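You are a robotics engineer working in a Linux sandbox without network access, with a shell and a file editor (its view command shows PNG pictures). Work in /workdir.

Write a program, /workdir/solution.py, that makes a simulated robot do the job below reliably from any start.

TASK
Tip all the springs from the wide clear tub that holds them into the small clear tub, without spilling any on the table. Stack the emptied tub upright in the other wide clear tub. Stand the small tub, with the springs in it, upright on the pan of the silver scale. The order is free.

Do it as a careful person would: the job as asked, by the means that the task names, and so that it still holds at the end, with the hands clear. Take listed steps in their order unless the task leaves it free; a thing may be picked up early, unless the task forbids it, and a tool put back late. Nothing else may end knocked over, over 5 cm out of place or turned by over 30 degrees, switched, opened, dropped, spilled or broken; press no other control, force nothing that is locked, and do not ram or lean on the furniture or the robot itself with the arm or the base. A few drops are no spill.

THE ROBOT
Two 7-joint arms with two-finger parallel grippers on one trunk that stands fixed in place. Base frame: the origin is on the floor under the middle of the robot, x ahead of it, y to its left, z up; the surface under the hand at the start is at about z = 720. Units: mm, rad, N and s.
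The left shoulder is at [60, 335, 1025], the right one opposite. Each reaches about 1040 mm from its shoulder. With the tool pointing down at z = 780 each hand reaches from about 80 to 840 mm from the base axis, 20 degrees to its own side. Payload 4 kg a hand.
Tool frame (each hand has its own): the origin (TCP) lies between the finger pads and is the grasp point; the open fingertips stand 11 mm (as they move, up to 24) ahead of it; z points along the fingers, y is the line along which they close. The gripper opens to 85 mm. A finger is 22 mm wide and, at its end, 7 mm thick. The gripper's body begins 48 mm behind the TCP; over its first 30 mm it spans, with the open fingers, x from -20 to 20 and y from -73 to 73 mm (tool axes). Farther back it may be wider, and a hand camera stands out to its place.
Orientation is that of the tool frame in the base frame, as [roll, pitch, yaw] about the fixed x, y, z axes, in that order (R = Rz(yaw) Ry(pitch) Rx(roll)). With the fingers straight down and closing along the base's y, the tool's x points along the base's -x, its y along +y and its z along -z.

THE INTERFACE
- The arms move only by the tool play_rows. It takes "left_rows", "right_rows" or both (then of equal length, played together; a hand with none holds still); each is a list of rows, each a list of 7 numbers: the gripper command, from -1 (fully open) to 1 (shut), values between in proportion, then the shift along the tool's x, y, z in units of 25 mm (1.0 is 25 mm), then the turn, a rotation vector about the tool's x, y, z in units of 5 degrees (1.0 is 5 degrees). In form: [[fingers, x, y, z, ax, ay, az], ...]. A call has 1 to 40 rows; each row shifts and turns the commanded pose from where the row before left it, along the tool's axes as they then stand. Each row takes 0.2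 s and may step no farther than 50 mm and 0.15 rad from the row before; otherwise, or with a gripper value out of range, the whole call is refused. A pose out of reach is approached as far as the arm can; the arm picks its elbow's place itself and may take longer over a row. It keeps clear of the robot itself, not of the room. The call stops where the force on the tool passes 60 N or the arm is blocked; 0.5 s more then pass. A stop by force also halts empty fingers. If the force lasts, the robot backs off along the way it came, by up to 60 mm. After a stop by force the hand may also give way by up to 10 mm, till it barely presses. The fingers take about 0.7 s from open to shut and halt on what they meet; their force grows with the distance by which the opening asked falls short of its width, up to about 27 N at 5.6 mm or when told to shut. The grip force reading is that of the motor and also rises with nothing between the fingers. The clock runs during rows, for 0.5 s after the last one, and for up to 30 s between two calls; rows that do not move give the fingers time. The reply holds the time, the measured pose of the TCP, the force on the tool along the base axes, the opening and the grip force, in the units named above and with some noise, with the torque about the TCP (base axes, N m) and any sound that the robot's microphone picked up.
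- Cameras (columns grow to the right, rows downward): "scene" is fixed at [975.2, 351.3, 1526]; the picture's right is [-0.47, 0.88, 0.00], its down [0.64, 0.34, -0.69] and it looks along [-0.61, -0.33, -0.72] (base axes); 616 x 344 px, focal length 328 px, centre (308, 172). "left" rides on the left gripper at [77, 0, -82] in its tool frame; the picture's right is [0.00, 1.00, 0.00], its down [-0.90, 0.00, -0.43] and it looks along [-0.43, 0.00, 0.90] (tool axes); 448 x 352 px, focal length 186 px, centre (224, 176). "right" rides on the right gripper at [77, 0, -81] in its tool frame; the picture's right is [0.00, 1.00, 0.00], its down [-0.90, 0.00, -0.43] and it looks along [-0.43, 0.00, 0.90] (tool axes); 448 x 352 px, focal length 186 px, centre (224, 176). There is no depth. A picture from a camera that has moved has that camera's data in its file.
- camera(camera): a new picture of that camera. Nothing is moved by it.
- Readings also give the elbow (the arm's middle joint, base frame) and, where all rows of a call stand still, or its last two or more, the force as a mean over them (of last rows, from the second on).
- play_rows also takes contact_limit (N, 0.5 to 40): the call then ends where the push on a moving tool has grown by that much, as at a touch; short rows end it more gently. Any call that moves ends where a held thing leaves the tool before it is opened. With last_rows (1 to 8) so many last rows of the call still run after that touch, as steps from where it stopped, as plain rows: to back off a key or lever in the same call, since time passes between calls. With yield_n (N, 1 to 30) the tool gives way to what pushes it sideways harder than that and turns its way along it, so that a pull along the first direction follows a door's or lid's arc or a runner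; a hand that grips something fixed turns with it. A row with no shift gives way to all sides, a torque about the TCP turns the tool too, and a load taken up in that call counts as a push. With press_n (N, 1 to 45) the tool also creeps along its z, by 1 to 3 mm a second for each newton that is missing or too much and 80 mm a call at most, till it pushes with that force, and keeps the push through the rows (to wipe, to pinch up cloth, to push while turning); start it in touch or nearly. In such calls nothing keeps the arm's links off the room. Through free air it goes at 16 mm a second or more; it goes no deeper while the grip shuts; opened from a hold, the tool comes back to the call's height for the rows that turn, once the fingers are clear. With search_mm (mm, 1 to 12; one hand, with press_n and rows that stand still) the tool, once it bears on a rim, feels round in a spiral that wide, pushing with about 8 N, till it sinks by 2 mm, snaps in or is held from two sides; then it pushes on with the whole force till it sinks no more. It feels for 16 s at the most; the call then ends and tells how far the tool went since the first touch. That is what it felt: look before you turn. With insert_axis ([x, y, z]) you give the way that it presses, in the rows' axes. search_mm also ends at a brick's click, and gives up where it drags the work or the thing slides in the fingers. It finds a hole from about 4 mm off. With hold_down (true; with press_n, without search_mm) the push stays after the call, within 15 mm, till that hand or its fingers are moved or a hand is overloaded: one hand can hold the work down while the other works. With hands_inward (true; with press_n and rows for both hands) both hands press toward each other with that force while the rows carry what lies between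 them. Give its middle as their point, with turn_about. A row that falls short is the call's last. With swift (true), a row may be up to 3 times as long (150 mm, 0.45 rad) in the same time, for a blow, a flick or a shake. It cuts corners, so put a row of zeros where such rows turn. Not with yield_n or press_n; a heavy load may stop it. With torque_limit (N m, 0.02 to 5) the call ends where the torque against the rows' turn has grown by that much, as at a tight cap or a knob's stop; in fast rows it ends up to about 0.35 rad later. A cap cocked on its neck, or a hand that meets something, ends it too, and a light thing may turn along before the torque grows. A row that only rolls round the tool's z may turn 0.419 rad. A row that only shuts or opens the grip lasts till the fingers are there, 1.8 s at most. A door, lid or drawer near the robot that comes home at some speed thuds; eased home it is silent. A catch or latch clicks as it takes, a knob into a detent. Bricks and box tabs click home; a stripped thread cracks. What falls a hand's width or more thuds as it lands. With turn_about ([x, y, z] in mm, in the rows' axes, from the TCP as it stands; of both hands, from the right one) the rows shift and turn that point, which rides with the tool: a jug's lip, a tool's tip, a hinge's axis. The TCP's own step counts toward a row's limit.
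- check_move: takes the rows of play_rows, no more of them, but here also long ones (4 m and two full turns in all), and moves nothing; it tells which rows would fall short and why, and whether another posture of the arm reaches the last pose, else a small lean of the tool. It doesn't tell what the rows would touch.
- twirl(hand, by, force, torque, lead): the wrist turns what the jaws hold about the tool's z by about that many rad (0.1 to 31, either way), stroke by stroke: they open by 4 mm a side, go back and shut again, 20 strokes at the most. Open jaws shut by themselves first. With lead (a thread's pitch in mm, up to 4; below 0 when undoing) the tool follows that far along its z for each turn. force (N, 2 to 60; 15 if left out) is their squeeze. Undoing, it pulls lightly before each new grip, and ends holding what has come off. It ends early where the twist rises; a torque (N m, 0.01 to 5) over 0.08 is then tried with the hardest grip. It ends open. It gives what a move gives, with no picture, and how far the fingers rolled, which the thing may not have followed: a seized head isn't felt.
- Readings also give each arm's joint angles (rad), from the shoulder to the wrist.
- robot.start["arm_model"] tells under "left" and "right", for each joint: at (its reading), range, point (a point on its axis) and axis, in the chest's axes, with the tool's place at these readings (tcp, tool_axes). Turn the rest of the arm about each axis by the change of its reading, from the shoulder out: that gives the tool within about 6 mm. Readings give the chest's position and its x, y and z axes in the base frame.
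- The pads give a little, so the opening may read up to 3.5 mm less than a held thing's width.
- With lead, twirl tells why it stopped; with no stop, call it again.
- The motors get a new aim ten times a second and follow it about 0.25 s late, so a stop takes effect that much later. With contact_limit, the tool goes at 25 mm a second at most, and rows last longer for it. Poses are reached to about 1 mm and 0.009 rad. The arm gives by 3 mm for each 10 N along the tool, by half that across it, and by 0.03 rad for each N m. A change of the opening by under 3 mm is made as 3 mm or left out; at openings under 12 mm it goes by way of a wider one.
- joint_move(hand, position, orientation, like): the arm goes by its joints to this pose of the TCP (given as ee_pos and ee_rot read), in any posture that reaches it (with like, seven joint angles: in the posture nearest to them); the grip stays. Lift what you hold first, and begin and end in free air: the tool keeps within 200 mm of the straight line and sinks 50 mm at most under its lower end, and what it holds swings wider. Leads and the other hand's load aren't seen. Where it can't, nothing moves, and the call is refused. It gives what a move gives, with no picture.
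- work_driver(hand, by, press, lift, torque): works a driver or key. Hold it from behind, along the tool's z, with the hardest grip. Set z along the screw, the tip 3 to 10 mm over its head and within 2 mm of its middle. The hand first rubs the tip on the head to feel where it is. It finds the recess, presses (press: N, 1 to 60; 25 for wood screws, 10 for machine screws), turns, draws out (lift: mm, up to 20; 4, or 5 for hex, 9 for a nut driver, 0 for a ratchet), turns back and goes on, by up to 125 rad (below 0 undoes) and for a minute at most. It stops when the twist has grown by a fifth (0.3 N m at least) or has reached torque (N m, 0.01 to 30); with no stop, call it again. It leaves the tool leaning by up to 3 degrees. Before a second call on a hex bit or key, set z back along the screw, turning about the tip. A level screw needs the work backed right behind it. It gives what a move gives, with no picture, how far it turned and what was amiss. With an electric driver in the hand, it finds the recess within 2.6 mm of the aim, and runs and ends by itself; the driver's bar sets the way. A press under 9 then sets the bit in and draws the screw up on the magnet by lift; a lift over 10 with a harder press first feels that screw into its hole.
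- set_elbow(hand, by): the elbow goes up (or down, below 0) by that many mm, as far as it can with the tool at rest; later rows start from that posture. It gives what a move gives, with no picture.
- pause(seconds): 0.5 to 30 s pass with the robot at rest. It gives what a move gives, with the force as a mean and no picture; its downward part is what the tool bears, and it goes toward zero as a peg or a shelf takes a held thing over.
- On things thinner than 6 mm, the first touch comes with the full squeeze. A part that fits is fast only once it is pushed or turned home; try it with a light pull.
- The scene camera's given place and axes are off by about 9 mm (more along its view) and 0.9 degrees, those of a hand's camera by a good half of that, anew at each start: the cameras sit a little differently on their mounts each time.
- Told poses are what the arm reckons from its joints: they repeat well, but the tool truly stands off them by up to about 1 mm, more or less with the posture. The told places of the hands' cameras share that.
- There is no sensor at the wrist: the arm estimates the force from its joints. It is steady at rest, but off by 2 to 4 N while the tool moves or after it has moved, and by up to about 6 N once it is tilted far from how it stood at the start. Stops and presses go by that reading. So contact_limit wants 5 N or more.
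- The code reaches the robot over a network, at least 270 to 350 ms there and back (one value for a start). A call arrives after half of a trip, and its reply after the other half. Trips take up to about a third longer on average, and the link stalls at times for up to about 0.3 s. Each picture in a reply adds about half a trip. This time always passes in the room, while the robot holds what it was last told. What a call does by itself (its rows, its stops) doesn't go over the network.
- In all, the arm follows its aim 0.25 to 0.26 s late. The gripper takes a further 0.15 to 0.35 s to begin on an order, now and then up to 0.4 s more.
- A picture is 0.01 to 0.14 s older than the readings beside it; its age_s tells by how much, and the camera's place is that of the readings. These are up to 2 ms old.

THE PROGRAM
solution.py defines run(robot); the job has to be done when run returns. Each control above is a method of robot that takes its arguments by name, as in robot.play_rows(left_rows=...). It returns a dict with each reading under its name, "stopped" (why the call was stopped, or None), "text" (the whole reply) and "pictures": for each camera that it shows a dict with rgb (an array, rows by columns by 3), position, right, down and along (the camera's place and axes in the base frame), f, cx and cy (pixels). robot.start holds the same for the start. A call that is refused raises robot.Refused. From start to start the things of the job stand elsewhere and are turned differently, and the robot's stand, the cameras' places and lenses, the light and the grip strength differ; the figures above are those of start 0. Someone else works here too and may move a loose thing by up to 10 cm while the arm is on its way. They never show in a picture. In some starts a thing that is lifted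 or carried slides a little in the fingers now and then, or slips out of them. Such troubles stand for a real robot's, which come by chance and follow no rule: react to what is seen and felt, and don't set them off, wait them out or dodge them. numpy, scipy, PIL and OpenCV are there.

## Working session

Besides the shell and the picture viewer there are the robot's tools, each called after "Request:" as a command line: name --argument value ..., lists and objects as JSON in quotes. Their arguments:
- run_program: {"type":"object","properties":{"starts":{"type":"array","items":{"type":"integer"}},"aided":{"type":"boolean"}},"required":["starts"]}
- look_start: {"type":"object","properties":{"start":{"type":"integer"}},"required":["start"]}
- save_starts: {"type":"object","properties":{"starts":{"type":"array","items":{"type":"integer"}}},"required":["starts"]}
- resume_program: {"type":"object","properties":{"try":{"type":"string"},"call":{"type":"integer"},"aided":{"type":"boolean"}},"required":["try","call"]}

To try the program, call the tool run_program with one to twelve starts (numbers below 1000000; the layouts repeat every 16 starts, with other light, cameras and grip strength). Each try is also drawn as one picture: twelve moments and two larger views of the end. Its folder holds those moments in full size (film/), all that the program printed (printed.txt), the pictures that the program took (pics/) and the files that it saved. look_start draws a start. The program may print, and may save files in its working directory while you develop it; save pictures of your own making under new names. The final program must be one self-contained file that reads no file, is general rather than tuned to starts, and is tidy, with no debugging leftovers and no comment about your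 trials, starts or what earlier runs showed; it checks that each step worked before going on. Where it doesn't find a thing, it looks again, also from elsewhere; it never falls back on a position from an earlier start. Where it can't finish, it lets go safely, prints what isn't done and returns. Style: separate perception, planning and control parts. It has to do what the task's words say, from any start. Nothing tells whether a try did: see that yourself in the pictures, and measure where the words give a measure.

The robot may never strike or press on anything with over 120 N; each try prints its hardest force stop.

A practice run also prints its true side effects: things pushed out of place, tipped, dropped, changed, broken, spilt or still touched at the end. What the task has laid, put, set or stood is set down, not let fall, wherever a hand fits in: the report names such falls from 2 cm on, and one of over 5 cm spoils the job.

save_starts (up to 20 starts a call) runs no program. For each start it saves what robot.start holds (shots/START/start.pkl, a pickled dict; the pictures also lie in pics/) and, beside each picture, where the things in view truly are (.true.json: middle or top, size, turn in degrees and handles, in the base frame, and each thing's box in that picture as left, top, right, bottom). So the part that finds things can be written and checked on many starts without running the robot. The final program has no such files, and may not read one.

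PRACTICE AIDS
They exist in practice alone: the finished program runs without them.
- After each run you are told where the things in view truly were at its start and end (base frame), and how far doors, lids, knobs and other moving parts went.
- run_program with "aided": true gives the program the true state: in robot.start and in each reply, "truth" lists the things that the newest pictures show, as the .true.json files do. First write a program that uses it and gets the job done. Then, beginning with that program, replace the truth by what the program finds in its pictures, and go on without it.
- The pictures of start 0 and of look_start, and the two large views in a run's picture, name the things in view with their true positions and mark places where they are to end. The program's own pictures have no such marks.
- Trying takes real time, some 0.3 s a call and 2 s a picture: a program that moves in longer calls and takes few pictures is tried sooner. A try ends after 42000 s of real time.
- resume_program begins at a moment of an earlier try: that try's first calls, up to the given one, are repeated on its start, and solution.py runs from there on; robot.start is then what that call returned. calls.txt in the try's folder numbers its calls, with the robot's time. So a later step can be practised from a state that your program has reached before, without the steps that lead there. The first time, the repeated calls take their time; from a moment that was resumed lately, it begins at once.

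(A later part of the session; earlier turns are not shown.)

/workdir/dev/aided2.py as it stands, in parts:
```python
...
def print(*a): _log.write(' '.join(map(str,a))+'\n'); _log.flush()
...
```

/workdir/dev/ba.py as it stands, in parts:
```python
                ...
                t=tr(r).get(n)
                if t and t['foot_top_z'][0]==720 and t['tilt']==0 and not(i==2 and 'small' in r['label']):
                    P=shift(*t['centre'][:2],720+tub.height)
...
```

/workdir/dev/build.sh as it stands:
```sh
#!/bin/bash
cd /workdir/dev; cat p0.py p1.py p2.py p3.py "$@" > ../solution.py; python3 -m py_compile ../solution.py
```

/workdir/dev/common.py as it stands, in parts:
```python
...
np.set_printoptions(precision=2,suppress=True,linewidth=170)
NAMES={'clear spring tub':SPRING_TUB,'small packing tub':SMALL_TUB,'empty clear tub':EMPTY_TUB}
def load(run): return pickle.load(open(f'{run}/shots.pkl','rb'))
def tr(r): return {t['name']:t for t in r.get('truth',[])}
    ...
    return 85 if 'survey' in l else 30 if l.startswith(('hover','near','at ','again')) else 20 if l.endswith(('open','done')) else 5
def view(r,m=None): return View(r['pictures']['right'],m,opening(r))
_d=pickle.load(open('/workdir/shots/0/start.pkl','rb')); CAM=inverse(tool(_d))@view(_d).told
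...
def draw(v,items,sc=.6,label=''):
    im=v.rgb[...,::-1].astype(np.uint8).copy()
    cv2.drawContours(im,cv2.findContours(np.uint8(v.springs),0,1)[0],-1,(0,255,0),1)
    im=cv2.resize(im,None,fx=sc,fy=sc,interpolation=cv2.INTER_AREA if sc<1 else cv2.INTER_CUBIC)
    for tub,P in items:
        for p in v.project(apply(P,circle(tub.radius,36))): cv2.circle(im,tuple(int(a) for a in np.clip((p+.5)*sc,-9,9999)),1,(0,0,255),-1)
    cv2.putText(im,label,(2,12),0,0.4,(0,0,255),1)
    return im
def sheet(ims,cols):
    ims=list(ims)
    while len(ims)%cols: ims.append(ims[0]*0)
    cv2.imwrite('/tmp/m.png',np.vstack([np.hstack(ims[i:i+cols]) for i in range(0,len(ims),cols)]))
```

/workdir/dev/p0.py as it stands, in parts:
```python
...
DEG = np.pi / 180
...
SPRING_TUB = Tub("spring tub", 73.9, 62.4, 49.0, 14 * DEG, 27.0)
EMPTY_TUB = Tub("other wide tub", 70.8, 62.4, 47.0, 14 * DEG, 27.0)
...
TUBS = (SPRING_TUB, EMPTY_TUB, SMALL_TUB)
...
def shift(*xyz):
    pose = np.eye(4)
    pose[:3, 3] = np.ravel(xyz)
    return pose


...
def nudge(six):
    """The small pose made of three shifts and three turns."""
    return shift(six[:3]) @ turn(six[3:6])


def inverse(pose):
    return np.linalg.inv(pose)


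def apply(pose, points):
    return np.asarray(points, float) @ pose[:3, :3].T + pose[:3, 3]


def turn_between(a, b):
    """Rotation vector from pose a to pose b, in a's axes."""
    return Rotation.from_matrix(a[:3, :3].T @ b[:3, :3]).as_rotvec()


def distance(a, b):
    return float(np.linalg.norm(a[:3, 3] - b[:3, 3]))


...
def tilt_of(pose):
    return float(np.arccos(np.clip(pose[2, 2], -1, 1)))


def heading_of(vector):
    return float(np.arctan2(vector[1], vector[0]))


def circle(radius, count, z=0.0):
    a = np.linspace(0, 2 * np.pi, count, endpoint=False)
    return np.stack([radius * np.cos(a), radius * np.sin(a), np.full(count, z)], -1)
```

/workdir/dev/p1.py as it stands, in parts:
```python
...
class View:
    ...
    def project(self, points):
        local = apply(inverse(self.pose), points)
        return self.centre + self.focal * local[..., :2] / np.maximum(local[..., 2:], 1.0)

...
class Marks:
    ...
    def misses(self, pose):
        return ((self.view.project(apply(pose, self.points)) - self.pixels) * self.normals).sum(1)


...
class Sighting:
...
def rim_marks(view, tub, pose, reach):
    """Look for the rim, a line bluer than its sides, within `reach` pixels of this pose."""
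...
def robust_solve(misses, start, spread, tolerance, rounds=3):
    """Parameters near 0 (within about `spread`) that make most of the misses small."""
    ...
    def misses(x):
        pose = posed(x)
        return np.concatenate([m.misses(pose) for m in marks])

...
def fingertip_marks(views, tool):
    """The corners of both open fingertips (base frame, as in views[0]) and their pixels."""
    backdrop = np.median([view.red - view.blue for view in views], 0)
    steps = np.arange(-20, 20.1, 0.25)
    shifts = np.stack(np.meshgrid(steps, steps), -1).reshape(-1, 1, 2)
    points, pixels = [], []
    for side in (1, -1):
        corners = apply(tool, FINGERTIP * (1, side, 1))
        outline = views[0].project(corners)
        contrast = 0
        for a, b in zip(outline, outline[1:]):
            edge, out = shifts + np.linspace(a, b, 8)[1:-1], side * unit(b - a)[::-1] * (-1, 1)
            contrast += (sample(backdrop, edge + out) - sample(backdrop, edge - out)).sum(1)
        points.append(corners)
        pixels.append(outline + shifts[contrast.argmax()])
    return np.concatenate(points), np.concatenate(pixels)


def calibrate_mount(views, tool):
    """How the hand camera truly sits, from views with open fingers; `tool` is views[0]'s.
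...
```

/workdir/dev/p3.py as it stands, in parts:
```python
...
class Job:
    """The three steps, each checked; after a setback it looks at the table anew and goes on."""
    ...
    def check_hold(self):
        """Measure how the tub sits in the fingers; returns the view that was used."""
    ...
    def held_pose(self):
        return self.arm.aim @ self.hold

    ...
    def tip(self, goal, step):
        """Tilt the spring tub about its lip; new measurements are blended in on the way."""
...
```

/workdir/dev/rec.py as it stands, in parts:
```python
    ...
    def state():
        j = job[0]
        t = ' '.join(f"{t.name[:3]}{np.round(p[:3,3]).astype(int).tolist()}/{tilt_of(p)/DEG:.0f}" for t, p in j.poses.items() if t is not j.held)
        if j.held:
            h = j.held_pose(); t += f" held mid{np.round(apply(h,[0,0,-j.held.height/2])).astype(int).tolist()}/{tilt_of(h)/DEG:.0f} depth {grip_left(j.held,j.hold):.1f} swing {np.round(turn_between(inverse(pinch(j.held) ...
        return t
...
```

```bash
cd /workdir/dev; cat > t5.py <<'E'
from common import *
def true_mount(run):
    f=run+'/true_mount.npy'
    if os.path.exists(f): return np.load(f)
    S=[r for r in load(run) if 'right' in r['pictures'] and (r['label'] in('pour.pick','weigh.pick') or r['label'].startswith(('survey','hover','near','at ','raised')))][:14]
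    V=[view(r) for r in S]; x=np.zeros(6)
    for reach,dmin in ((6,250),(3,250),(4,150),(2.5,150),(4,0),(2.5,0),(2,0)):
        obs=[]
        for r,v in zip(S,V):
            v.mount=nudge(x)
            for n,tub in NAMES.items():
                t=tr(r).get(n)
                if t and t['foot_top_z'][0]==720 and t['tilt']==0 and not(tub is EMPTY_TUB and ('weigh' in r['label'] or 'small' in r['label'])):
                    P=shift(*t['centre'][:2],720+tub.height)
                    if (inverse(v.pose)@P)[2,3]>dmin: obs.append((P,rim_marks(v,tub,P,reach)))
        def res(x):
            for v in V: v.mount=nudge(x)
            return np.concatenate([m.misses(P) for P,m in obs])
        x=robust_solve(res,x,[5,5,5,.01,.01,.01],reach/2,6)
    np.save(f,x); return x
def six(m): return np.append(m[:3,3],turn_between(np.eye(4),m)/DEG)
if __name__=='__main__':
  ims=[]
  for run in sys.argv[1:]:
    S=[r for r in load(run) if r['label'].startswith('survey')][:5]; V=[view(r) for r in S]
    x=true_mount(run); tool0=V[0].told@(S[0]['c2t'] if 'c2t' in S[0] else inverse(CAM))
    m=calibrate_mount(V,tool0)
    print(run[-11:],'true',six(nudge(x)),'err',six(inverse(nudge(x))@m))
    c,px=fingertip_marks(V,tool0); V[0].mount=nudge(x); tp=V[0].project(c)
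    im=cv2.resize(V[0].rgb[180:260,110:340,::-1].astype(np.uint8),None,fx=2,fy=2)
    for P,col in((px,(0,0,255)),(tp,(0,255,0))):
        for p in P: cv2.circle(im,tuple(int(a) for a in (p+.5-(110,180))*2),1,col,-1)
    cv2.putText(im,run[-7:],(2,12),0,.4,(0,0,255)); ims.append(im)
  sheet(ims,3)
E
python3 t5.py ../runs/00[78]*
```

```text
/007_start0 true [5.17 6.21 3.17 0.15 0.   0.65] err [-0.32 -0.15 -0.13 -0.13  0.14  0.  ]
/007_start5 true [-2.25  0.89  0.14  0.02  0.39 -0.24] err [-0.27  0.29 -0.26  0.02  0.05  0.02]
008_start17 true [ 0.83  2.22  1.28  0.16 -0.15  0.02] err [ 0.   -0.8   0.36 -0.18  0.06  0.2 ]
008_start18 true [ 0.51  5.88  2.09 -0.3  -0.1  -0.79] err [-0.67 -0.59  0.06 -0.02  0.14  0.12]
008_start19 true [-0.35 -1.85  0.27 -0.36 -0.27  0.3 ] err [-1.   -0.16  0.37 -0.04  0.14  0.05]
008_start20 true [ 3.4  -2.   -5.22 -0.05 -0.29 -0.41] err [ 0.3  -0.91  0.31 -0.15  0.01  0.1 ]
008_start22 true [-1.01  0.01 -0.87  0.01 -0.33 -0.51] err [-6.99  6.52 12.06  0.51  0.83  1.22]
008_start23 true [-3.01  2.13  2.24  0.1  -0.02  0.38] err [ 0.25 -0.75  0.46 -0.17  0.08  0.12]
008_start24 true [ 1.63 -2.2   7.   -0.19 -0.53  0.33] err [-4.09 -2.5   7.9  -0.38 -0.4  -0.91]
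008_start25 true [ 2.15  1.67  0.82  0.25 -0.46  0.25] err [-2.13 -0.55 -1.16 -0.08  0.35 -0.2 ]
008_start26 true [-1.42 -1.16 -2.56  0.28 -0.63 -0.01] err [ 0.27 -0.47  0.02 -0.04 -0.05  0.06]
008_start28 true [-1.31  1.18  7.56 -0.3   0.65 -0.51] err [ 1.02 -0.92  0.2  -0.19 -0.01  0.2 ]
008_start30 true [ 0.35 -0.94  3.5   0.21 -0.38  0.03] err [-0.33 -0.21  0.18 -0.13  0.07 -0.05]
008_start31 true [-0.86 -0.99  2.62  0.43  0.56 -0.18] err [ 0.21 -0.23  0.17 -0.14  0.05  0.03]
```

View /tmp/m.png

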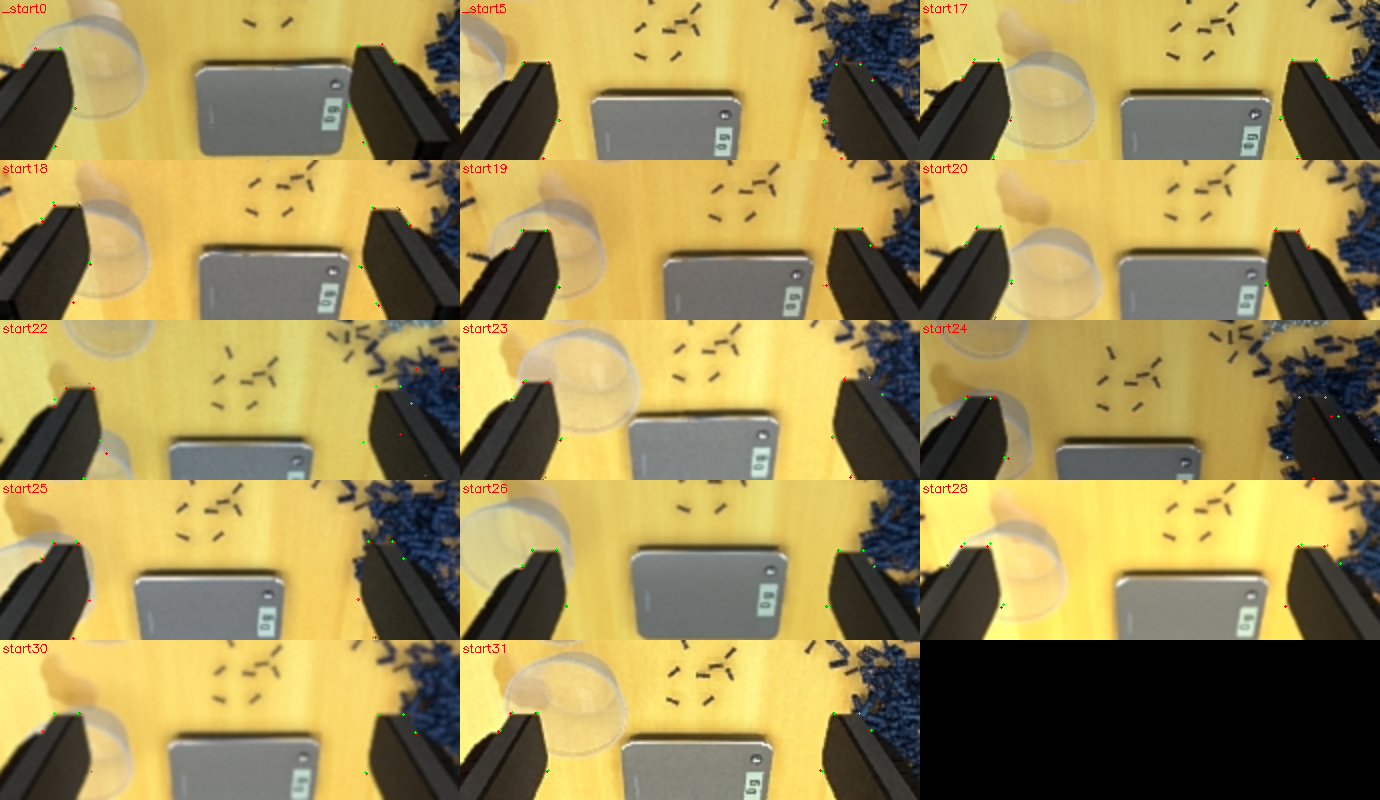

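```bash
cd /workdir/dev; cat > /tmp/a.py <<'E'
from common import *
ims=[]
for run in ['008_start22','008_start24','008_start25','008_start28','008_start19']:
    S=[r for r in load('../runs/'+run) if r['label'].startswith('survey')][:5]; V=[view(r) for r in S]
    A=np.array([v.red-v.blue for v in V])
    for b in (np.median(A,0),np.sort(A,0)[-2],A.max(0)):
        ims.append(cv2.resize(np.uint8(np.clip(b[180:270,110:340]*1.5,0,255)),None,fx=2,fy=2))
sheet(ims,3)
E
PYTHONPATH=. python3 /tmp/a.py
```

```text
Traceback (most recent call last):
  File "/tmp/a.py", line 1, in <module>
    from common import *
  File "/workdir/dev/common.py", line 3, in <module>
    if os.path.exists(f'/workdir/dev/{f}.py'): exec(open(f'/workdir/dev/{f}.py').read())
                                               ~~~~^^^^^^^^^^^^^^^^^^^^^^^^^^^^^^^^^^^^^
  File "<string>", line 9, in <module>
ModuleNotFoundError: No module named 'cv2'
```

View /tmp/m.png

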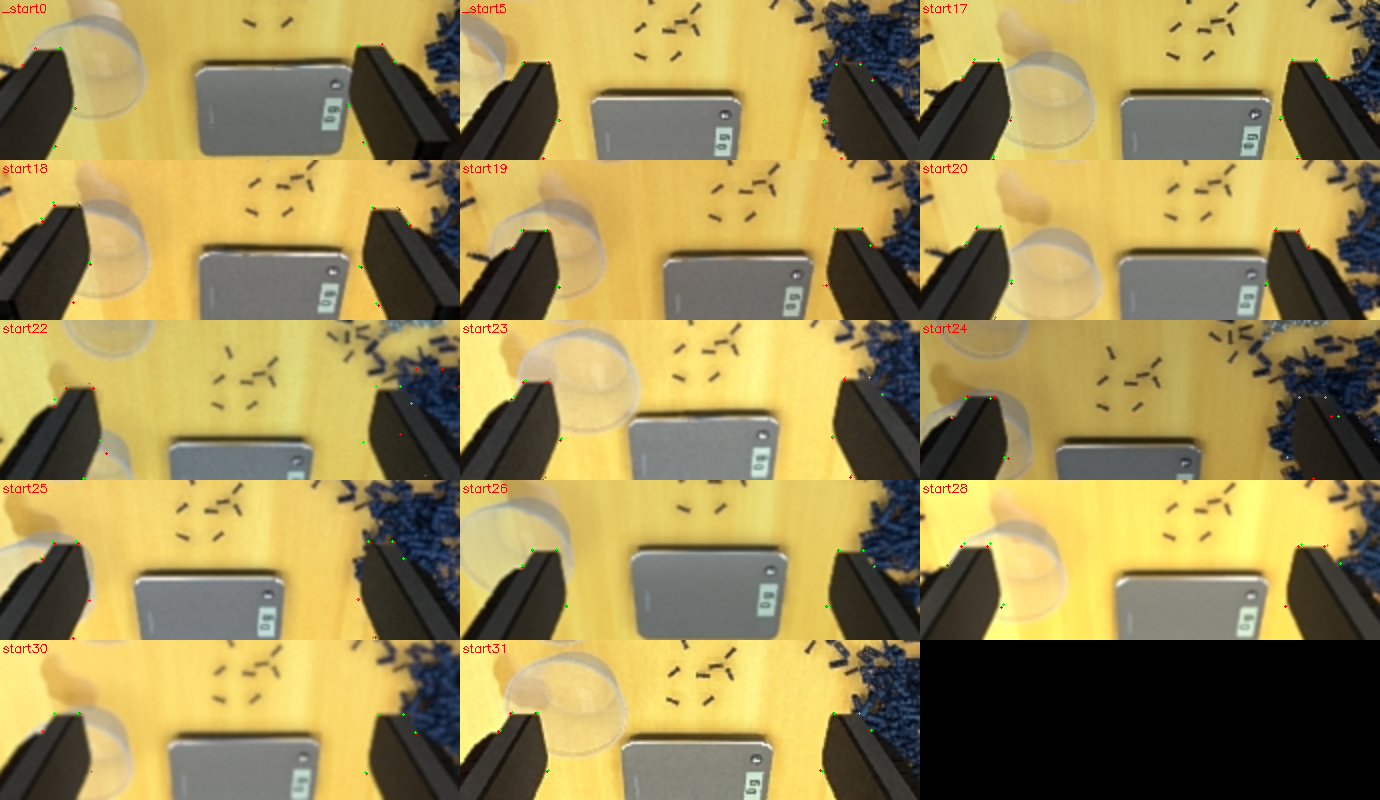

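```bash
cd /workdir/dev; cp /tmp/a.py a.py; python3 a.py
```

```text
(no output)
```

View /tmp/m.png

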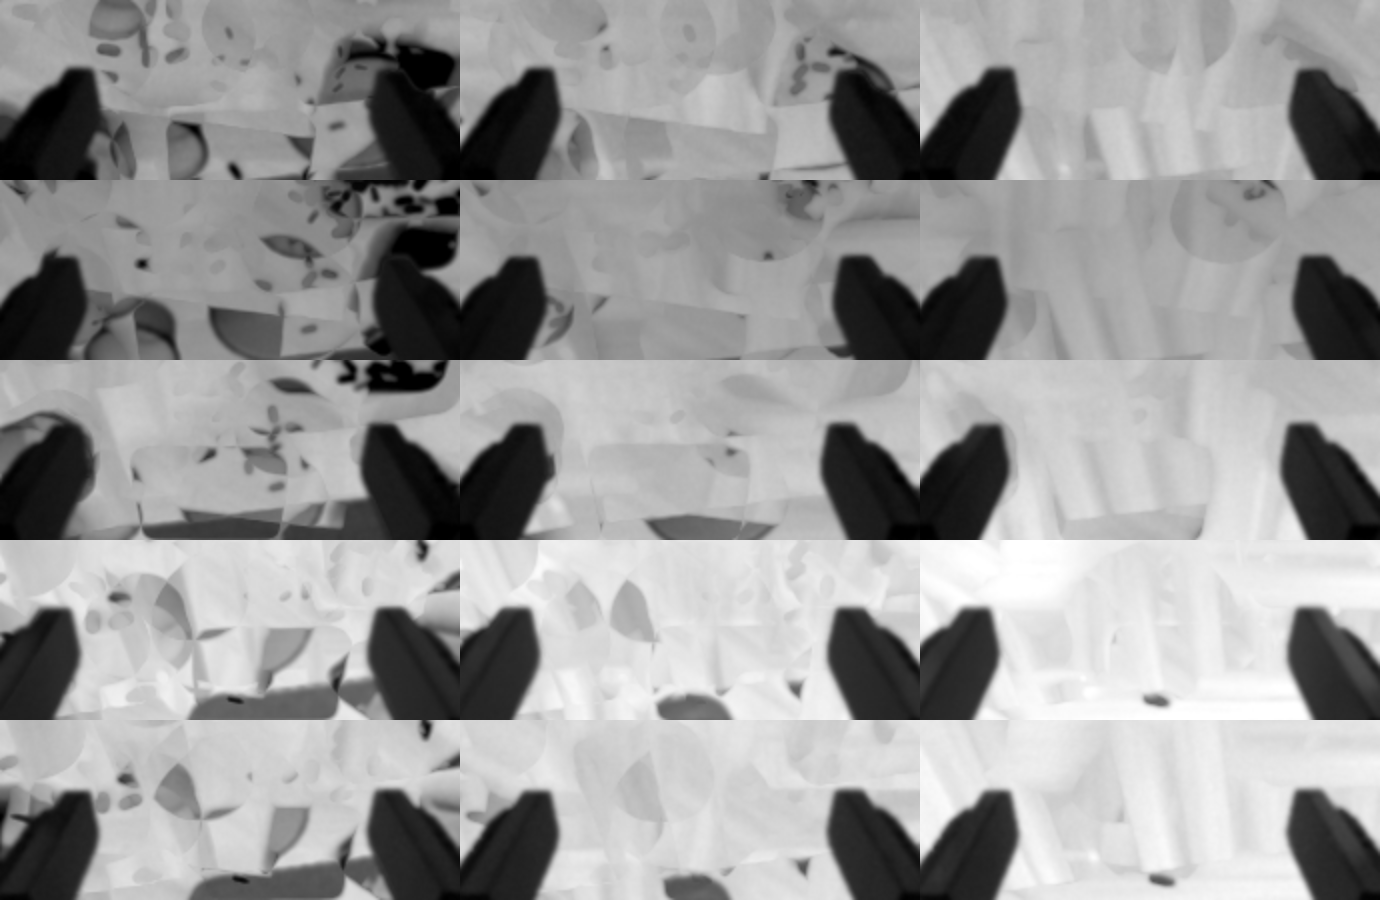

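```bash
cd /workdir/dev; sed -i 's/backdrop = np.median(\[view.red - view.blue for view in views\], 0)/backdrop = np.max([view.red - view.blue for view in views], 0)/' p1.py; python3 t5.py ../runs/00[4678]* | sed 's/true.*err/err/'; grep -n "SNAP\|belief\|stopped" ../runs/008_start22/log.txt | sed -n '49,200p' | cut -c1-170 | grep -v "survey" | awk 'NR<8 || NR>20'
```

```text
/004_start0 err [-0.28  0.11 -0.1  -0.07  0.13  0.13]
/004_start6 err [-0.36 -0.28  0.45 -0.17  0.08  0.29]
006_start10 err [-1.38 -1.56 -0.48 -0.15  0.25  0.1 ]
006_start11 err [ 0.12  0.87 -0.08 -0.04  0.08 -0.05]
006_start13 err [ 1.09  0.04  1.03  0.14 -0.13 -0.22]
/006_start2 err [-0.73  0.39  0.36  0.02  0.1   0.14]
/006_start3 err [-0.92 -0.79  0.39 -0.11  0.13  0.11]
/006_start4 err [-1.33  0.65  0.42 -0.06  0.19  0.17]
/006_start5 err [ 0.56  0.62  0.99  0.11 -0.63 -0.5 ]
/006_start7 err [-0.17 -0.66  0.3  -0.12  0.08  0.07]
/006_start8 err [-1.03 -0.23 -0.1  -0.06  0.18  0.09]
/006_start9 err [-0.76  0.44 -0.95  0.2   0.25 -0.04]
/007_start0 err [-0.41 -0.12 -0.02 -0.13  0.15 -0.  ]
/007_start5 err [-0.49  0.56  0.15  0.05  0.07 -0.07]
008_start17 err [-0.34 -0.55  0.43 -0.13  0.1   0.09]
008_start18 err [-0.78 -0.56 -0.08 -0.02  0.16  0.1 ]
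008_start19 err [-1.13 -0.02  0.23 -0.02  0.15 -0.  ]
008_start20 err [ 0.2  -0.87  0.42 -0.15  0.02  0.1 ]
008_start22 err [-1.12 -1.06  0.69 -0.14  0.18  0.18]
008_start23 err [ 0.16 -0.34  0.08 -0.11  0.09  0.13]
008_start24 err [-1.34  1.1  -0.2   0.09  0.12  0.09]
008_start25 err [-0.94 -0.53  0.57 -0.08  0.16 -0.01]
008_start26 err [ 0.11 -0.41  0.24 -0.04 -0.04  0.06]
008_start28 err [ 0.64 -0.99 -0.02 -0.2   0.05  0.19]
008_start30 err [-0.23 -0.3   0.86 -0.15  0.05  0.05]
008_start31 err [ 0.07 -0.19  0.05 -0.13  0.07 -0.01]
83:59 SNAP 24 stack.check_hold clear s[727, -193, 838]/1 small p[480, -139, 748]/0 empty c[736, -204, 751]/0
84:   belief oth[736, -215, 775]/1 sma[467, -135, 778]/1 held mid[726, -205, 834]/0 depth 24.7 swing [-3.1, -2.1, -10.7]
86:61 SNAP 25 stack.set_down.check_hold clear s[737, -202, 795]/1 small p[480, -139, 748]/0 empty c[736, -204, 751]/0
87:   belief oth[736, -215, 775]/1 sma[467, -135, 778]/1 held mid[736, -215, 791]/0 depth 24.5 swing [-3.2, -2.1, -10.7]
91:65 SNAP 26 stack clear s[738, -203, 775]/2 small p[480, -139, 748]/0 empty c[737, -203, 751]/0
92:   belief oth[737, -213, 775]/1 sma[467, -135, 778]/1 spr[737, -214, 799]/3
96:69 SNAP 27 weigh.pick clear s[738, -203, 775]/2 small p[480, -139, 748]/0 empty c[737, -203, 751]/0
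119:85 SNAP 34 weigh.set_down.check_hold clear s[738, -203, 775]/2 small p[781, 7, 789]/0 empty c[737, -203, 751]/0
120:   belief oth[737, -213, 775]/1 spr[737, -214, 799]/3 held mid[782, -6, 782]/1 depth 18.5 swing [0.0, 0.6, -15.1]
124:89 SNAP 35 weigh clear s[738, -203, 775]/2 small p[778, 8, 766]/0 empty c[737, -203, 751]/0
125:   belief oth[737, -213, 775]/1 spr[737, -214, 799]/3
131:   belief oth[737, -213, 775]/1 spr[737, -214, 799]/3
134:   belief oth[737, -213, 775]/1 spr[737, -214, 799]/3
137:   belief oth[737, -213, 775]/1 spr[737, -214, 799]/3
140:   belief oth[737, -213, 775]/1 spr[737, -214, 799]/3
143:   belief oth[727, -203, 782]/0 spr[735, -217, 794]/2 sma[793, 4, 776]/0
147:106 SNAP 41 stack.pick clear s[738, -203, 775]/2 small p[778, 8, 766]/0 empty c[737, -203, 751]/0
148:   belief oth[727, -203, 782]/0 spr[735, -213, 799]/3 sma[793, 4, 776]/0
150:108 SNAP 42 stack.pick clear s[738, -203, 775]/2 small p[778, 8, 766]/0 empty c[737, -203, 751]/0
151:   belief oth[727, -203, 782]/0 spr[734, -214, 799]/3 sma[793, 4, 776]/0
153:110 SNAP 43 stack.pick clear s[738, -203, 775]/2 small p[778, 8, 766]/0 empty c[737, -203, 751]/0
154:   belief oth[727, -203, 782]/0 sma[793, 4, 776]/0 held mid[735, -214, 767]/3 depth 27.0 swing [-0.0, 0.0, -0.0]
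156:112 SNAP 44 stack.pick.check_hold clear s[737, -213, 780]/9 small p[778, 8, 766]/0 empty c[735, -217, 752]/1
157:   belief oth[727, -203, 782]/0 sma[793, 4, 776]/0 held mid[738, -222, 768]/11 depth 24.1 swing [-8.9, 3.4, -10.7]
159:114 SNAP 45 stack.pick.check_hold clear s[737, -212, 796]/8 small p[778, 8, 766]/0 empty c[734, -216, 768]/3
160:   belief oth[727, -203, 782]/0 sma[793, 4, 776]/0 held mid[734, -228, 756]/2 depth 1.7 swing [-0.8, -4.6, -13.1]
161:115 SNAP 46 free_the_hand.check_hold clear s[737, -212, 796]/8 small p[778, 8, 766]/0 empty c[734, -216, 768]/3
162:   belief oth[727, -203, 782]/0 sma[793, 4, 776]/0 held mid[735, -228, 756]/2 depth 0.8 swing [-0.8, -4.4, -13.1]
164:117 SNAP 47 free_the_hand.set_down.check_hold clear s[735, -197, 823]/7 small p[778, 8, 766]/0 empty c[733, -201, 795]/2
165:   belief oth[727, -203, 782]/0 sma[793, 4, 776]/0 held mid[734, -214, 783]/0 depth 0.4 swing [-0.9, -4.2, -13.1]
174:   belief oth[727, -203, 782]/0 spr[733, -214, 799]/0 sma[793, 4, 776]/0
177:   belief oth[727, -203, 782]/0 spr[733, -214, 799]/0 sma[793, 4, 776]/0
180:   belief oth[727, -203, 782]/0 spr[733, -214, 799]/0 sma[793, 4, 776]/0
183:   belief oth[727, -203, 782]/0 spr[733, -214, 799]/0 sma[793, 4, 776]/0
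186:   belief oth[726, -205, 803]/1 spr[727, -205, 773]/3 sma[787, 3, 781]/2
188:   belief oth[726, -205, 803]/1 spr[727, -205, 773]/3 sma[787, 3, 781]/2 pan [785.11275389  -8.56104815 738.        ]
```

```bash
cd /workdir/dev; for r in ../runs/00[78]*; do grep "SNAP.* weigh " $r/log.txt | tail -1 | cut -d' ' -f5-; done; cat > a.py <<'E'
from common import *
ims=[]
for run in ['008_start20','008_start25','008_start23','008_start30']:
    S=[r for r in load('../runs/'+run) if r['label'] in('pour.check_hold','stack.check_hold')][-4:]
    for r in S:
        v=view(r,r['mount']); ims.append(draw(v,[(SPRING_TUB,v.told@r['c2t']@r['hold'])],.8,run))
sheet(ims,4)
E
python3 a.py
```

```text
clear s[582, -167, 775]/2 small p[691, 51, 766]/0 empty c[582, -166, 751]/0
clear s[579, -298, 778]/0 small p[738, -48, 766]/0 empty c[579, -298, 751]/0
clear s[638, -140, 777]/1 small p[739, 51, 766]/0 empty c[638, -141, 751]/0
clear s[628, -172, 775]/1 small p[742, 49, 766]/0 empty c[628, -172, 751]/0
clear s[603, -183, 776]/5 small p[735, 52, 766]/0 empty c[605, -181, 751]/0
clear s[656, -133, 775]/1 small p[739, 50, 766]/0 empty c[657, -134, 751]/0
clear s[738, -203, 775]/2 small p[778, 8, 766]/0 empty c[737, -203, 751]/0
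clear s[570, -134, 775]/0 small p[738, 2, 766]/0 empty c[569, -134, 751]/0
clear s[633, -249, 775]/1 small p[737, -48, 766]/0 empty c[633, -248, 751]/0
clear s[577, -225, 775]/1 small p[689, 0, 766]/0 empty c[577, -225, 751]/0
clear s[615, -166, 775]/0 small p[736, 55, 766]/0 empty c[615, -166, 751]/0
clear s[656, -203, 775]/1 small p[736, 0, 766]/0 empty c[657, -203, 751]/0
clear s[571, -142, 777]/1 small p[738, 2, 766]/0 empty c[571, -142, 751]/0
```

View /tmp/m.png

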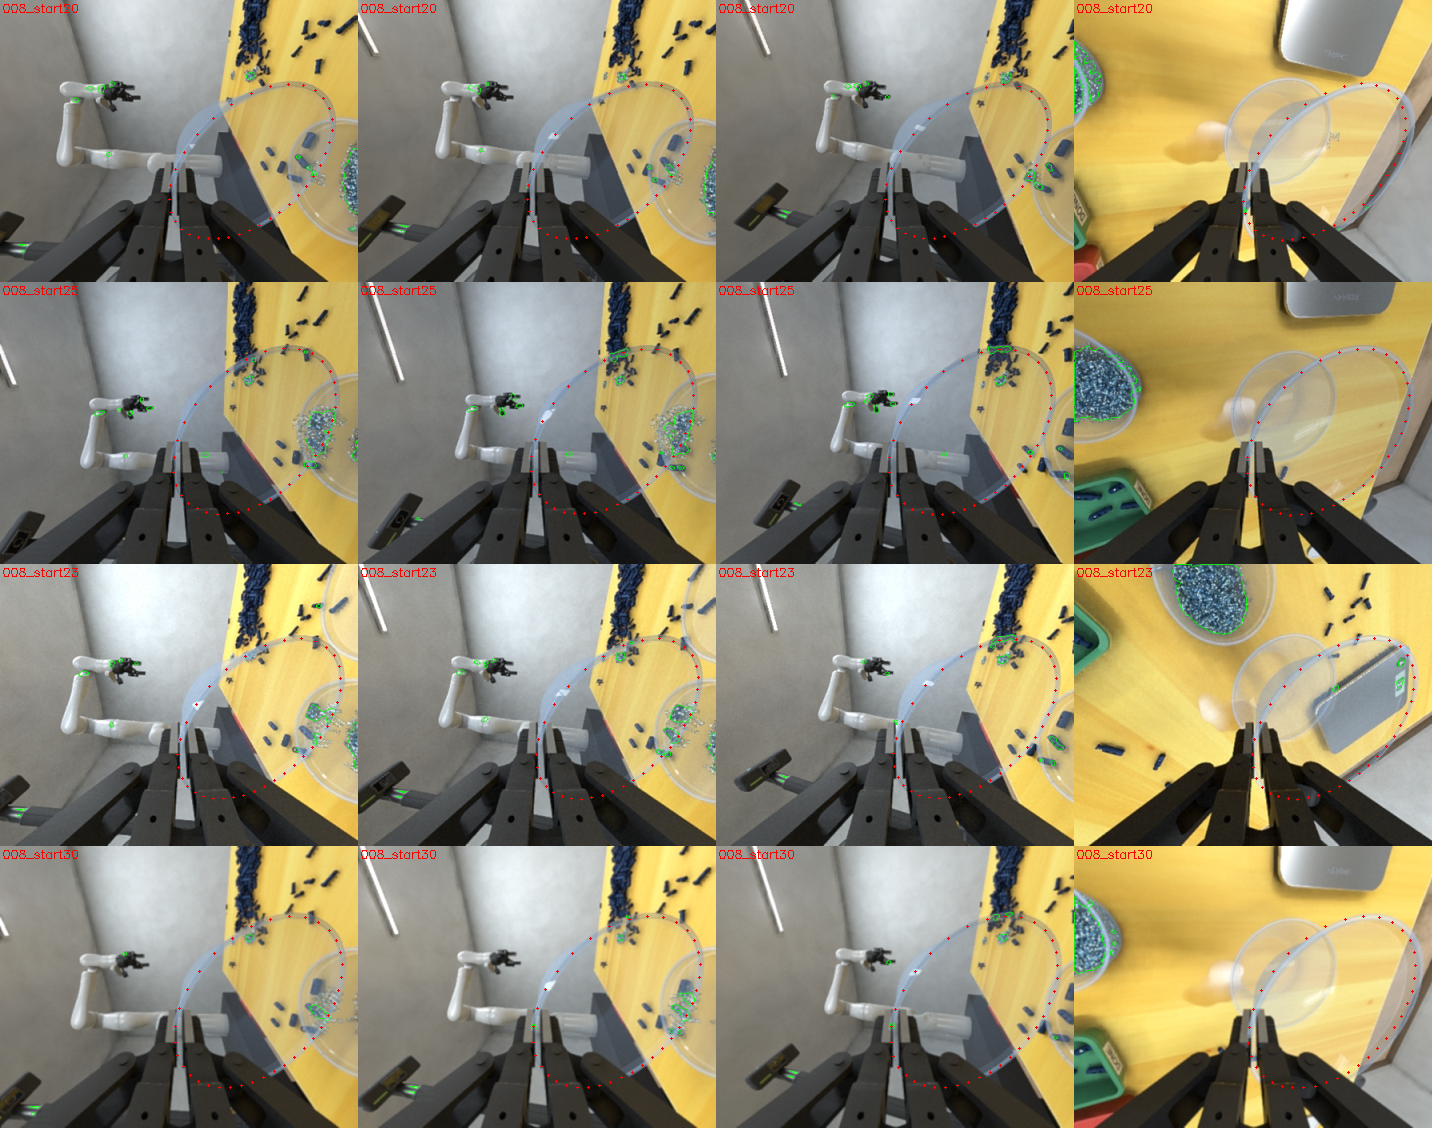

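```bash
cd /workdir/dev; cat > a.py <<'E'
from common import *
ims=[]
for run in sorted(glob.glob('../runs/00[78]*')):
    S=[r for r in load(run) if r['label'] in('stack',)][:1]
    for r in S:
        v=view(r,r['mount']); c=v.project(apply(r['poses']['spring tub'],[0,0,-62])).astype(int)
        im=cv2.getRectSubPix(v.rgb[...,::-1].astype(np.uint8),(140,130),(float(c[0]),float(c[1]))); im=cv2.resize(im,None,fx=2,fy=2,interpolation=cv2.INTER_CUBIC)
        cv2.putText(im,run[-7:],(2,12),0,.4,(0,0,255)); ims.append(im)
sheet(ims,5)
E
python3 a.py
```

```text
(no output)
```

View /tmp/m.png

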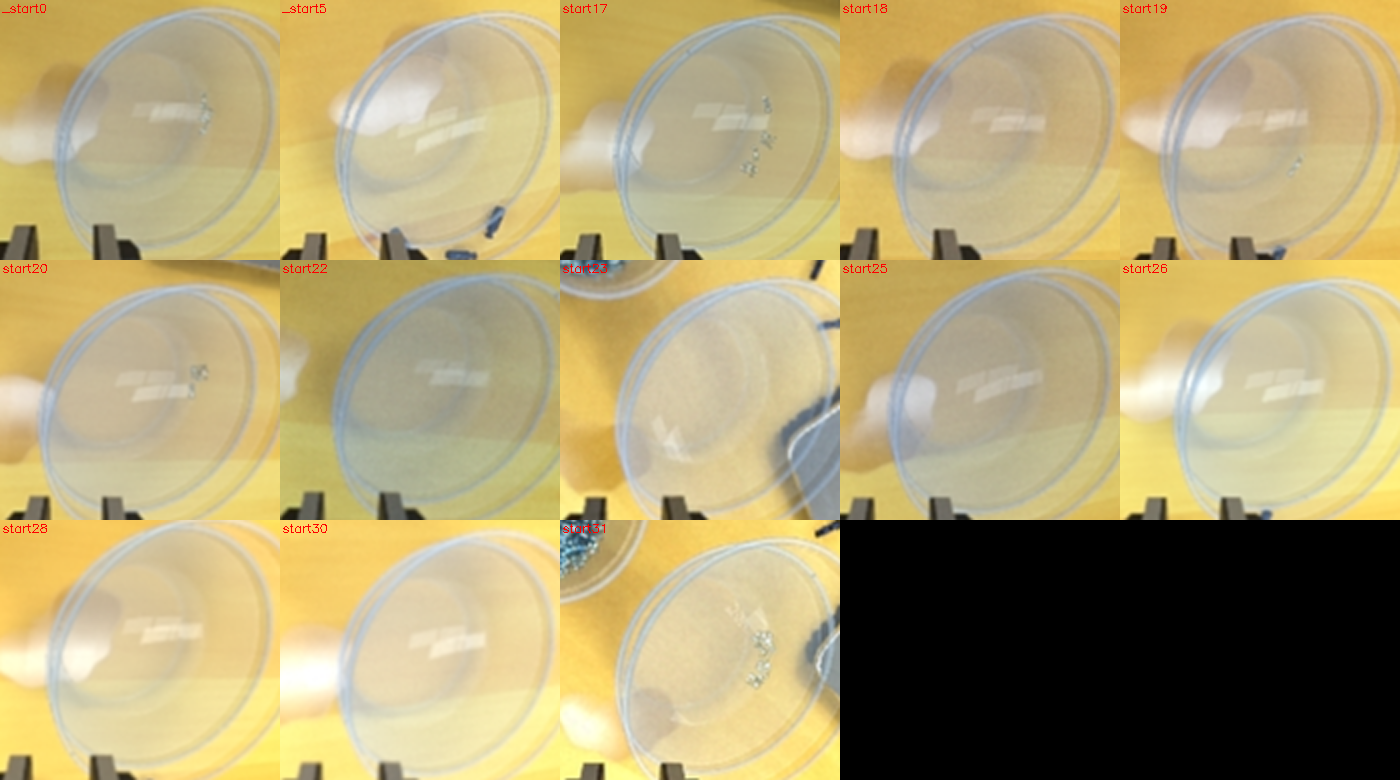

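```bash
cd /workdir/dev; cat > a.py <<'E'
from common import *
ims=[]
for run in ['008_start17','008_start31','008_start19']:
    S=[r for r in load('../runs/'+run) if r['label'] in('pour.check_hold',)][-4:]
    for r in S:
        v=view(r,r['mount']); P=v.told@r['c2t']@r['hold']; c=v.project(apply(P,[-68,0,-5]))
        im=cv2.getRectSubPix(v.rgb[...,::-1].astype(np.uint8),(110,110),(float(c[0]),float(c[1]))); im=cv2.resize(im,None,fx=3,fy=3,interpolation=cv2.INTER_CUBIC)
        cv2.putText(im,run[-7:]+' %d'%tr(r)['clear spring tub']['tilt'],(2,12),0,.4,(0,0,255)); ims.append(im)
sheet(ims,4)
print(tr(r)['clear spring tub'])
E
python3 a.py
```

```text
{'name': 'clear spring tub', 'centre': [434.0, -89.0, 874.0], 'size': [146.0, 146.0, 62.0], 'yaw': -155.0, 'tilt': 122, 'foot_top_z': [772.0, 976.0]}
```

View /tmp/m.png

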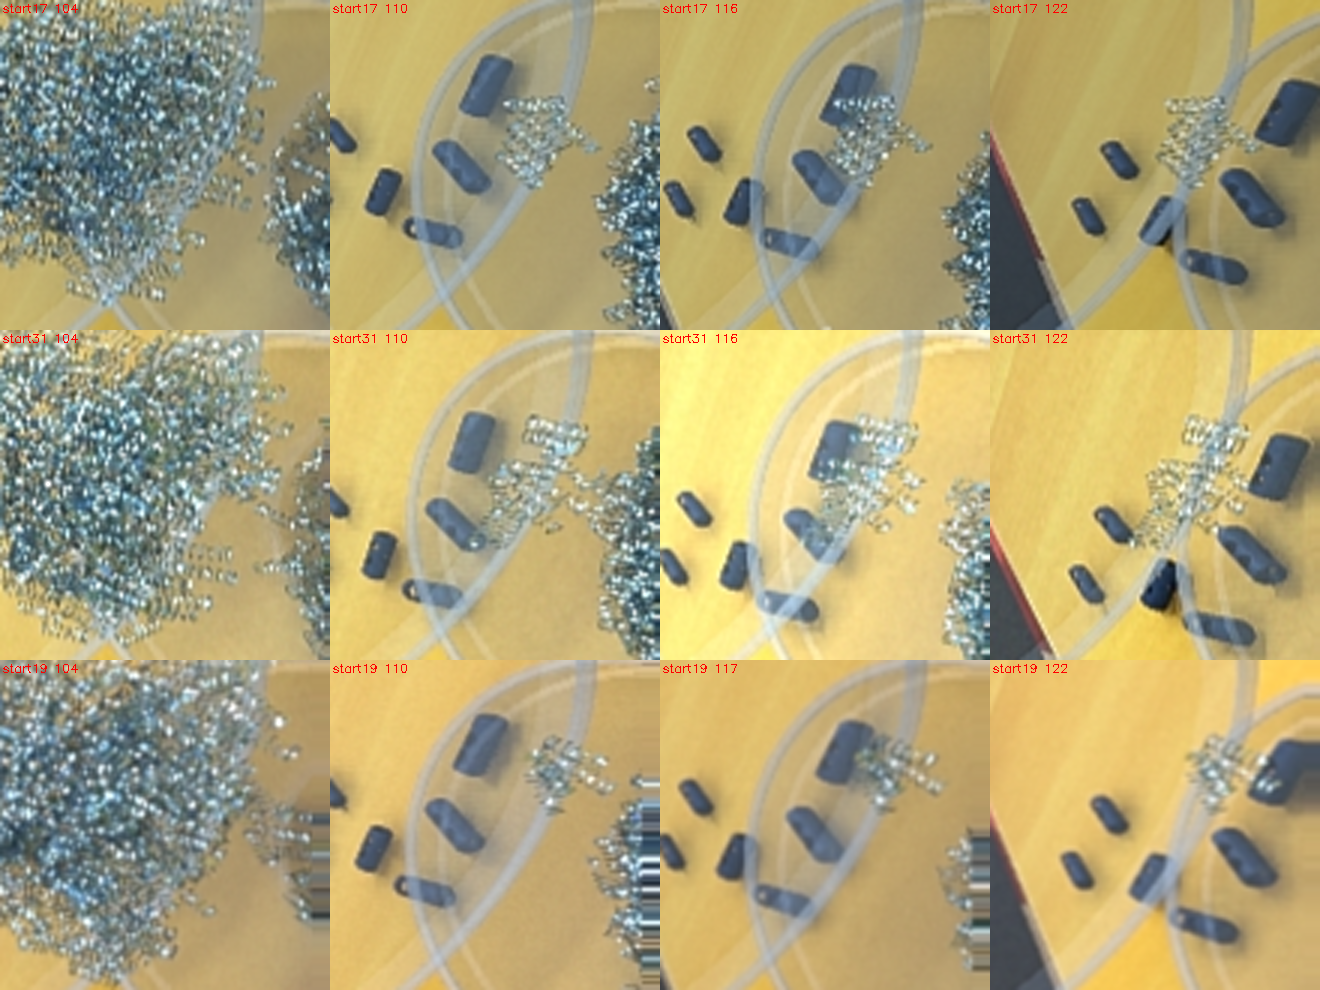

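```bash
cd /workdir/dev; sed -n '52,57p' ../runs/008_start17/calls.txt | cut -c1-100; grep -n "^5[2-6] " ../runs/008_start17/log.txt | cut -c1-80
cat > mkresume.py <<'E'
# usage: mkresume.py run:snapcall ...  -> state.py with the beliefs of those moments
from common import *
import base64
out=[]
for a in sys.argv[1:]:
    run,call=a.split(':'); r=[r for r in load('../runs/'+run) if r['call']==int(call)][0]
    out.append(dict(tool=(view(r).told@r['c2t']).tolist(),**{k:None if r[k] is None else np.asarray(r[k]).tolist() for k in('mount','hold','c2t','pan')},held=r['held'],poses={k:p.tolist() for k,p in r['poses'].items()}))
open('state.py','w').write('\nSTATES='+repr(out)+'''
_init=Job.__init__
def _resume(self,robot):
    robot.start['pictures']={'right':dict(rgb=np.zeros((9,9,3)),f=1,cx=1,cy=1,right=[1,0,0],down=[0,1,0],along=[0,0,1],position=[0,0,0])}
    _init(self,robot)
    s=min(STATES,key=lambda s:distance(np.array(s['tool']),self.arm.pose)); T={t.name:t for t in TUBS}
    self.mount,self.hold,self.camera_to_tool,self.pan=(np.array(s[k]) for k in('mount','hold','c2t','pan'))
    self.held=T.get(s['held']); self.poses={T[k]:np.array(p) for k,p in s['poses'].items()}
    self.arm.grip=1.0 if self.held else 1-2*self.arm.opening/85
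Job.__init__=_resume
''')
E
python3 mkresume.py 008_start17:55 008_start19:55 008_start31:55 008_start20:55 007_start0:55
cat > e1.py <<'E'
def experiment(j):
    side=heading_of(j.held_pose()[:3,1])-np.pi/2; j.pouring=side,tilt_of(j.held_pose()); j.pour_begun=True
    j.check_hold()
    for t in (125,128,131,134,137,140,143):
        j.tip(t*DEG,.4*DEG); j.check_hold()
E
./build.sh rec.py state.py e1.py
cat > lip.py <<'E'
from common import *
ims=[]; n=int(sys.argv[1])
for run in sys.argv[2:]:
    S=[r for r in load(run) if r['held']=='spring tub' and 'stack' not in r['label']][-n:]
    for r in S:
        v=view(r,r['mount']); P=v.told@r['c2t']@r['hold']; c=v.project(apply(P,[-68,0,-5]))
        im=cv2.getRectSubPix(v.rgb[...,::-1].astype(np.uint8),(70,100),(float(c[0]),float(c[1]))); im=cv2.resize(im,None,fx=2,fy=2,interpolation=cv2.INTER_CUBIC)
        cv2.putText(im,run[-7:]+' %d'%round(tilt_of(P)/DEG),(2,12),0,.4,(0,0,255)); ims.append(im)
    while len(ims)%n: ims.append(ims[0]*0)
sheet(ims,n*max(1,10//n))
E
```

```text
52 109.8 s play_rows
53 110.1 s camera
54 113.7 s play_rows
55 114.0 s camera
56 122.3 s play_rows
57 122.6 s check_move
74:52 pour.tip t 109.8 [438.3, -139.3, 903.6] F [0.3, 0.4, -1.7] o 4.3 q [-1.0, 
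75:53 SNAP 22 pour.check_hold clear s[432, -82, 853]/116 small p[430, -88, 748]/
77:54 pour.tip t 113.7 [439.6, -151.8, 919.4] F [-0.7, 0.8, -2.7] o 4.3 q [-1.0,
78:55 SNAP 23 pour.check_hold clear s[433, -90, 875]/122 small p[430, -88, 748]/
80:56 pour.tip t 122.3 [418.4, 64.0, 848.2] F [-0.1, 0.6, 1.9] o 4.3 q [0.9, 0.9
```

Request:
resume_program --try "008_start17" --call 54 --aided true

```text
start 17: the program ran to its end; ended at 141 s after 15 calls; force stops 0; side effects: spring tub is still touched; picture: runs/009_start17/film.png
truly, at the start (base frame, mm): clear spring tub middle [320.0, 210.0, 751.0], turned -179.0 degrees; small packing tub middle [430.0, -88.0, 748.0], turned 180.0 degrees; empty clear tub middle [636.0, -139.0, 751.0], turned -172.0 degrees; small scale pan top [740.0, 52.0, 738.0], turned 180.0 degrees; cord lock barrel middle [451.0, 197.0, 725.0], turned 165.0 degrees; finished cord lock middle [388.0, -235.0, 729.0], turned 108.0 degrees; cord lock barrel middle [494.0, 239.0, 725.0], turned -124.0 degrees; finished cord lock middle [345.0, -235.0, 729.0], turned 62.0 degrees; finished cord lock middle [388.0, -275.0, 729.0], turned 77.0 degrees; green parts tray middle [345.0, -255.0, 737.0], turned -178.0 degrees; cord lock barrel middle [513.0, 254.0, 725.0], turned -46.0 degrees; cord lock barrel middle [340.0, 70.0, 725.0], turned 180.0 degrees; finished cord lock middle [345.0, -275.0, 729.0], turned 107.0 degrees; cord lock barrel middle [533.0, 253.0, 725.0], turned 14.0 degrees; finished cord lock middle [301.0, -235.0, 729.0], turned -113.0 degrees; cord lock barrel middle [552.0, 326.0, 750.0], turned 127.0 degrees
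truly, at the end (base frame, mm): clear spring tub middle [435.0, -116.0, 998.0], turned -27.0 degrees; small packing tub middle [430.0, -88.0, 748.0], turned 180.0 degrees; empty clear tub middle [636.0, -139.0, 751.0], turned -172.0 degrees; small scale pan top [740.0, 52.0, 738.0], turned 180.0 degrees; finished cord lock middle [388.0, -235.0, 729.0], turned 108.0 degrees; finished cord lock middle [388.0, -275.0, 729.0], turned 77.0 degrees; finished cord lock middle [345.0, -235.0, 729.0], turned 62.0 degrees; green parts tray middle [345.0, -255.0, 737.0], turned -178.0 degrees; finished cord lock middle [345.0, -275.0, 729.0], turned 107.0 degrees; finished cord lock middle [301.0, -235.0, 729.0], turned -113.0 degrees; finished cord lock middle [510.0, -325.0, 725.0], turned -70.0 degrees; finished cord lock middle [301.0, -275.0, 729.0], turned -107.0 degrees; finished cord lock middle [565.0, -300.0, 725.0], turned 25.0 degrees; cord lock barrel middle [413.0, 2.0, 725.0], turned -85.0 degrees; cord lock barrel middle [380.0, -6.0, 725.0], turned -5.0 degrees; cord lock barrel middle [347.0, -11.0, 725.0], turned -145.0 degrees
truly, parts that move: small scale tare button slides from 0 (shut) to 2 (open) mm: -0 at the start, -0 to -0 on the way, -0 at the end
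```

Request:
resume_program --try "008_start31" --call 54 --aided true

```text
start 31: the program ran to its end; ended at 145 s after 15 calls; force stops 0; side effects: spring tub is still touched; picture: runs/010_start31/film.png
truly, at the start (base frame, mm): clear spring tub middle [322.0, 160.0, 751.0], turned -84.0 degrees; small packing tub middle [430.0, -138.0, 748.0], turned 180.0 degrees; empty clear tub middle [568.0, -141.0, 751.0], turned 93.0 degrees; small scale pan top [740.0, 2.0, 738.0], turned 180.0 degrees; cord lock barrel middle [451.0, 147.0, 725.0], turned 165.0 degrees; cord lock barrel middle [494.0, 189.0, 725.0], turned -124.0 degrees; cord lock barrel middle [513.0, 204.0, 725.0], turned -46.0 degrees; cord lock barrel middle [533.0, 203.0, 725.0], turned 14.0 degrees; cord lock barrel middle [340.0, 20.0, 725.0], turned 180.0 degrees; cord lock barrel middle [545.0, 237.0, 731.0], turned 115.0 degrees; cord lock barrel middle [525.0, 236.0, 725.0], turned -37.0 degrees; cord lock barrel middle [552.0, 276.0, 750.0], turned 127.0 degrees; cord lock barrel middle [515.0, 243.0, 725.0], turned -26.0 degrees; cord lock barrel middle [413.0, -48.0, 725.0], turned -85.0 degrees; cord lock barrel middle [524.0, 275.0, 735.0], turned 101.0 degrees; cord lock barrel middle [571.0, 279.0, 752.0], turned -160.0 degrees
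truly, at the end (base frame, mm): clear spring tub middle [432.0, -167.0, 1000.0], turned -140.0 degrees; small packing tub middle [430.0, -138.0, 748.0], turned 180.0 degrees; empty clear tub middle [568.0, -141.0, 751.0], turned 93.0 degrees; small scale pan top [740.0, 2.0, 738.0], turned 180.0 degrees; finished cord lock middle [388.0, -285.0, 729.0], turned 108.0 degrees; finished cord lock middle [388.0, -325.0, 729.0], turned 77.0 degrees; finished cord lock middle [345.0, -285.0, 729.0], turned 62.0 degrees; green parts tray middle [345.0, -305.0, 737.0], turned -178.0 degrees; finished cord lock middle [345.0, -325.0, 729.0], turned 107.0 degrees; finished cord lock middle [301.0, -285.0, 729.0], turned -113.0 degrees; finished cord lock middle [510.0, -375.0, 725.0], turned -70.0 degrees; finished cord lock middle [565.0, -350.0, 725.0], turned 25.0 degrees; cord lock barrel middle [413.0, -48.0, 725.0], turned -85.0 degrees; cord lock barrel middle [380.0, -56.0, 725.0], turned -5.0 degrees; cord lock barrel middle [347.0, -61.0, 725.0], turned -145.0 degrees; red parts tray middle [340.0, -440.0, 737.0], turned 177.0 degrees
truly, parts that move: small scale tare button slides from 0 (shut) to 2 (open) mm: -0 at the start, -0 to -0 on the way, -0 at the end
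```

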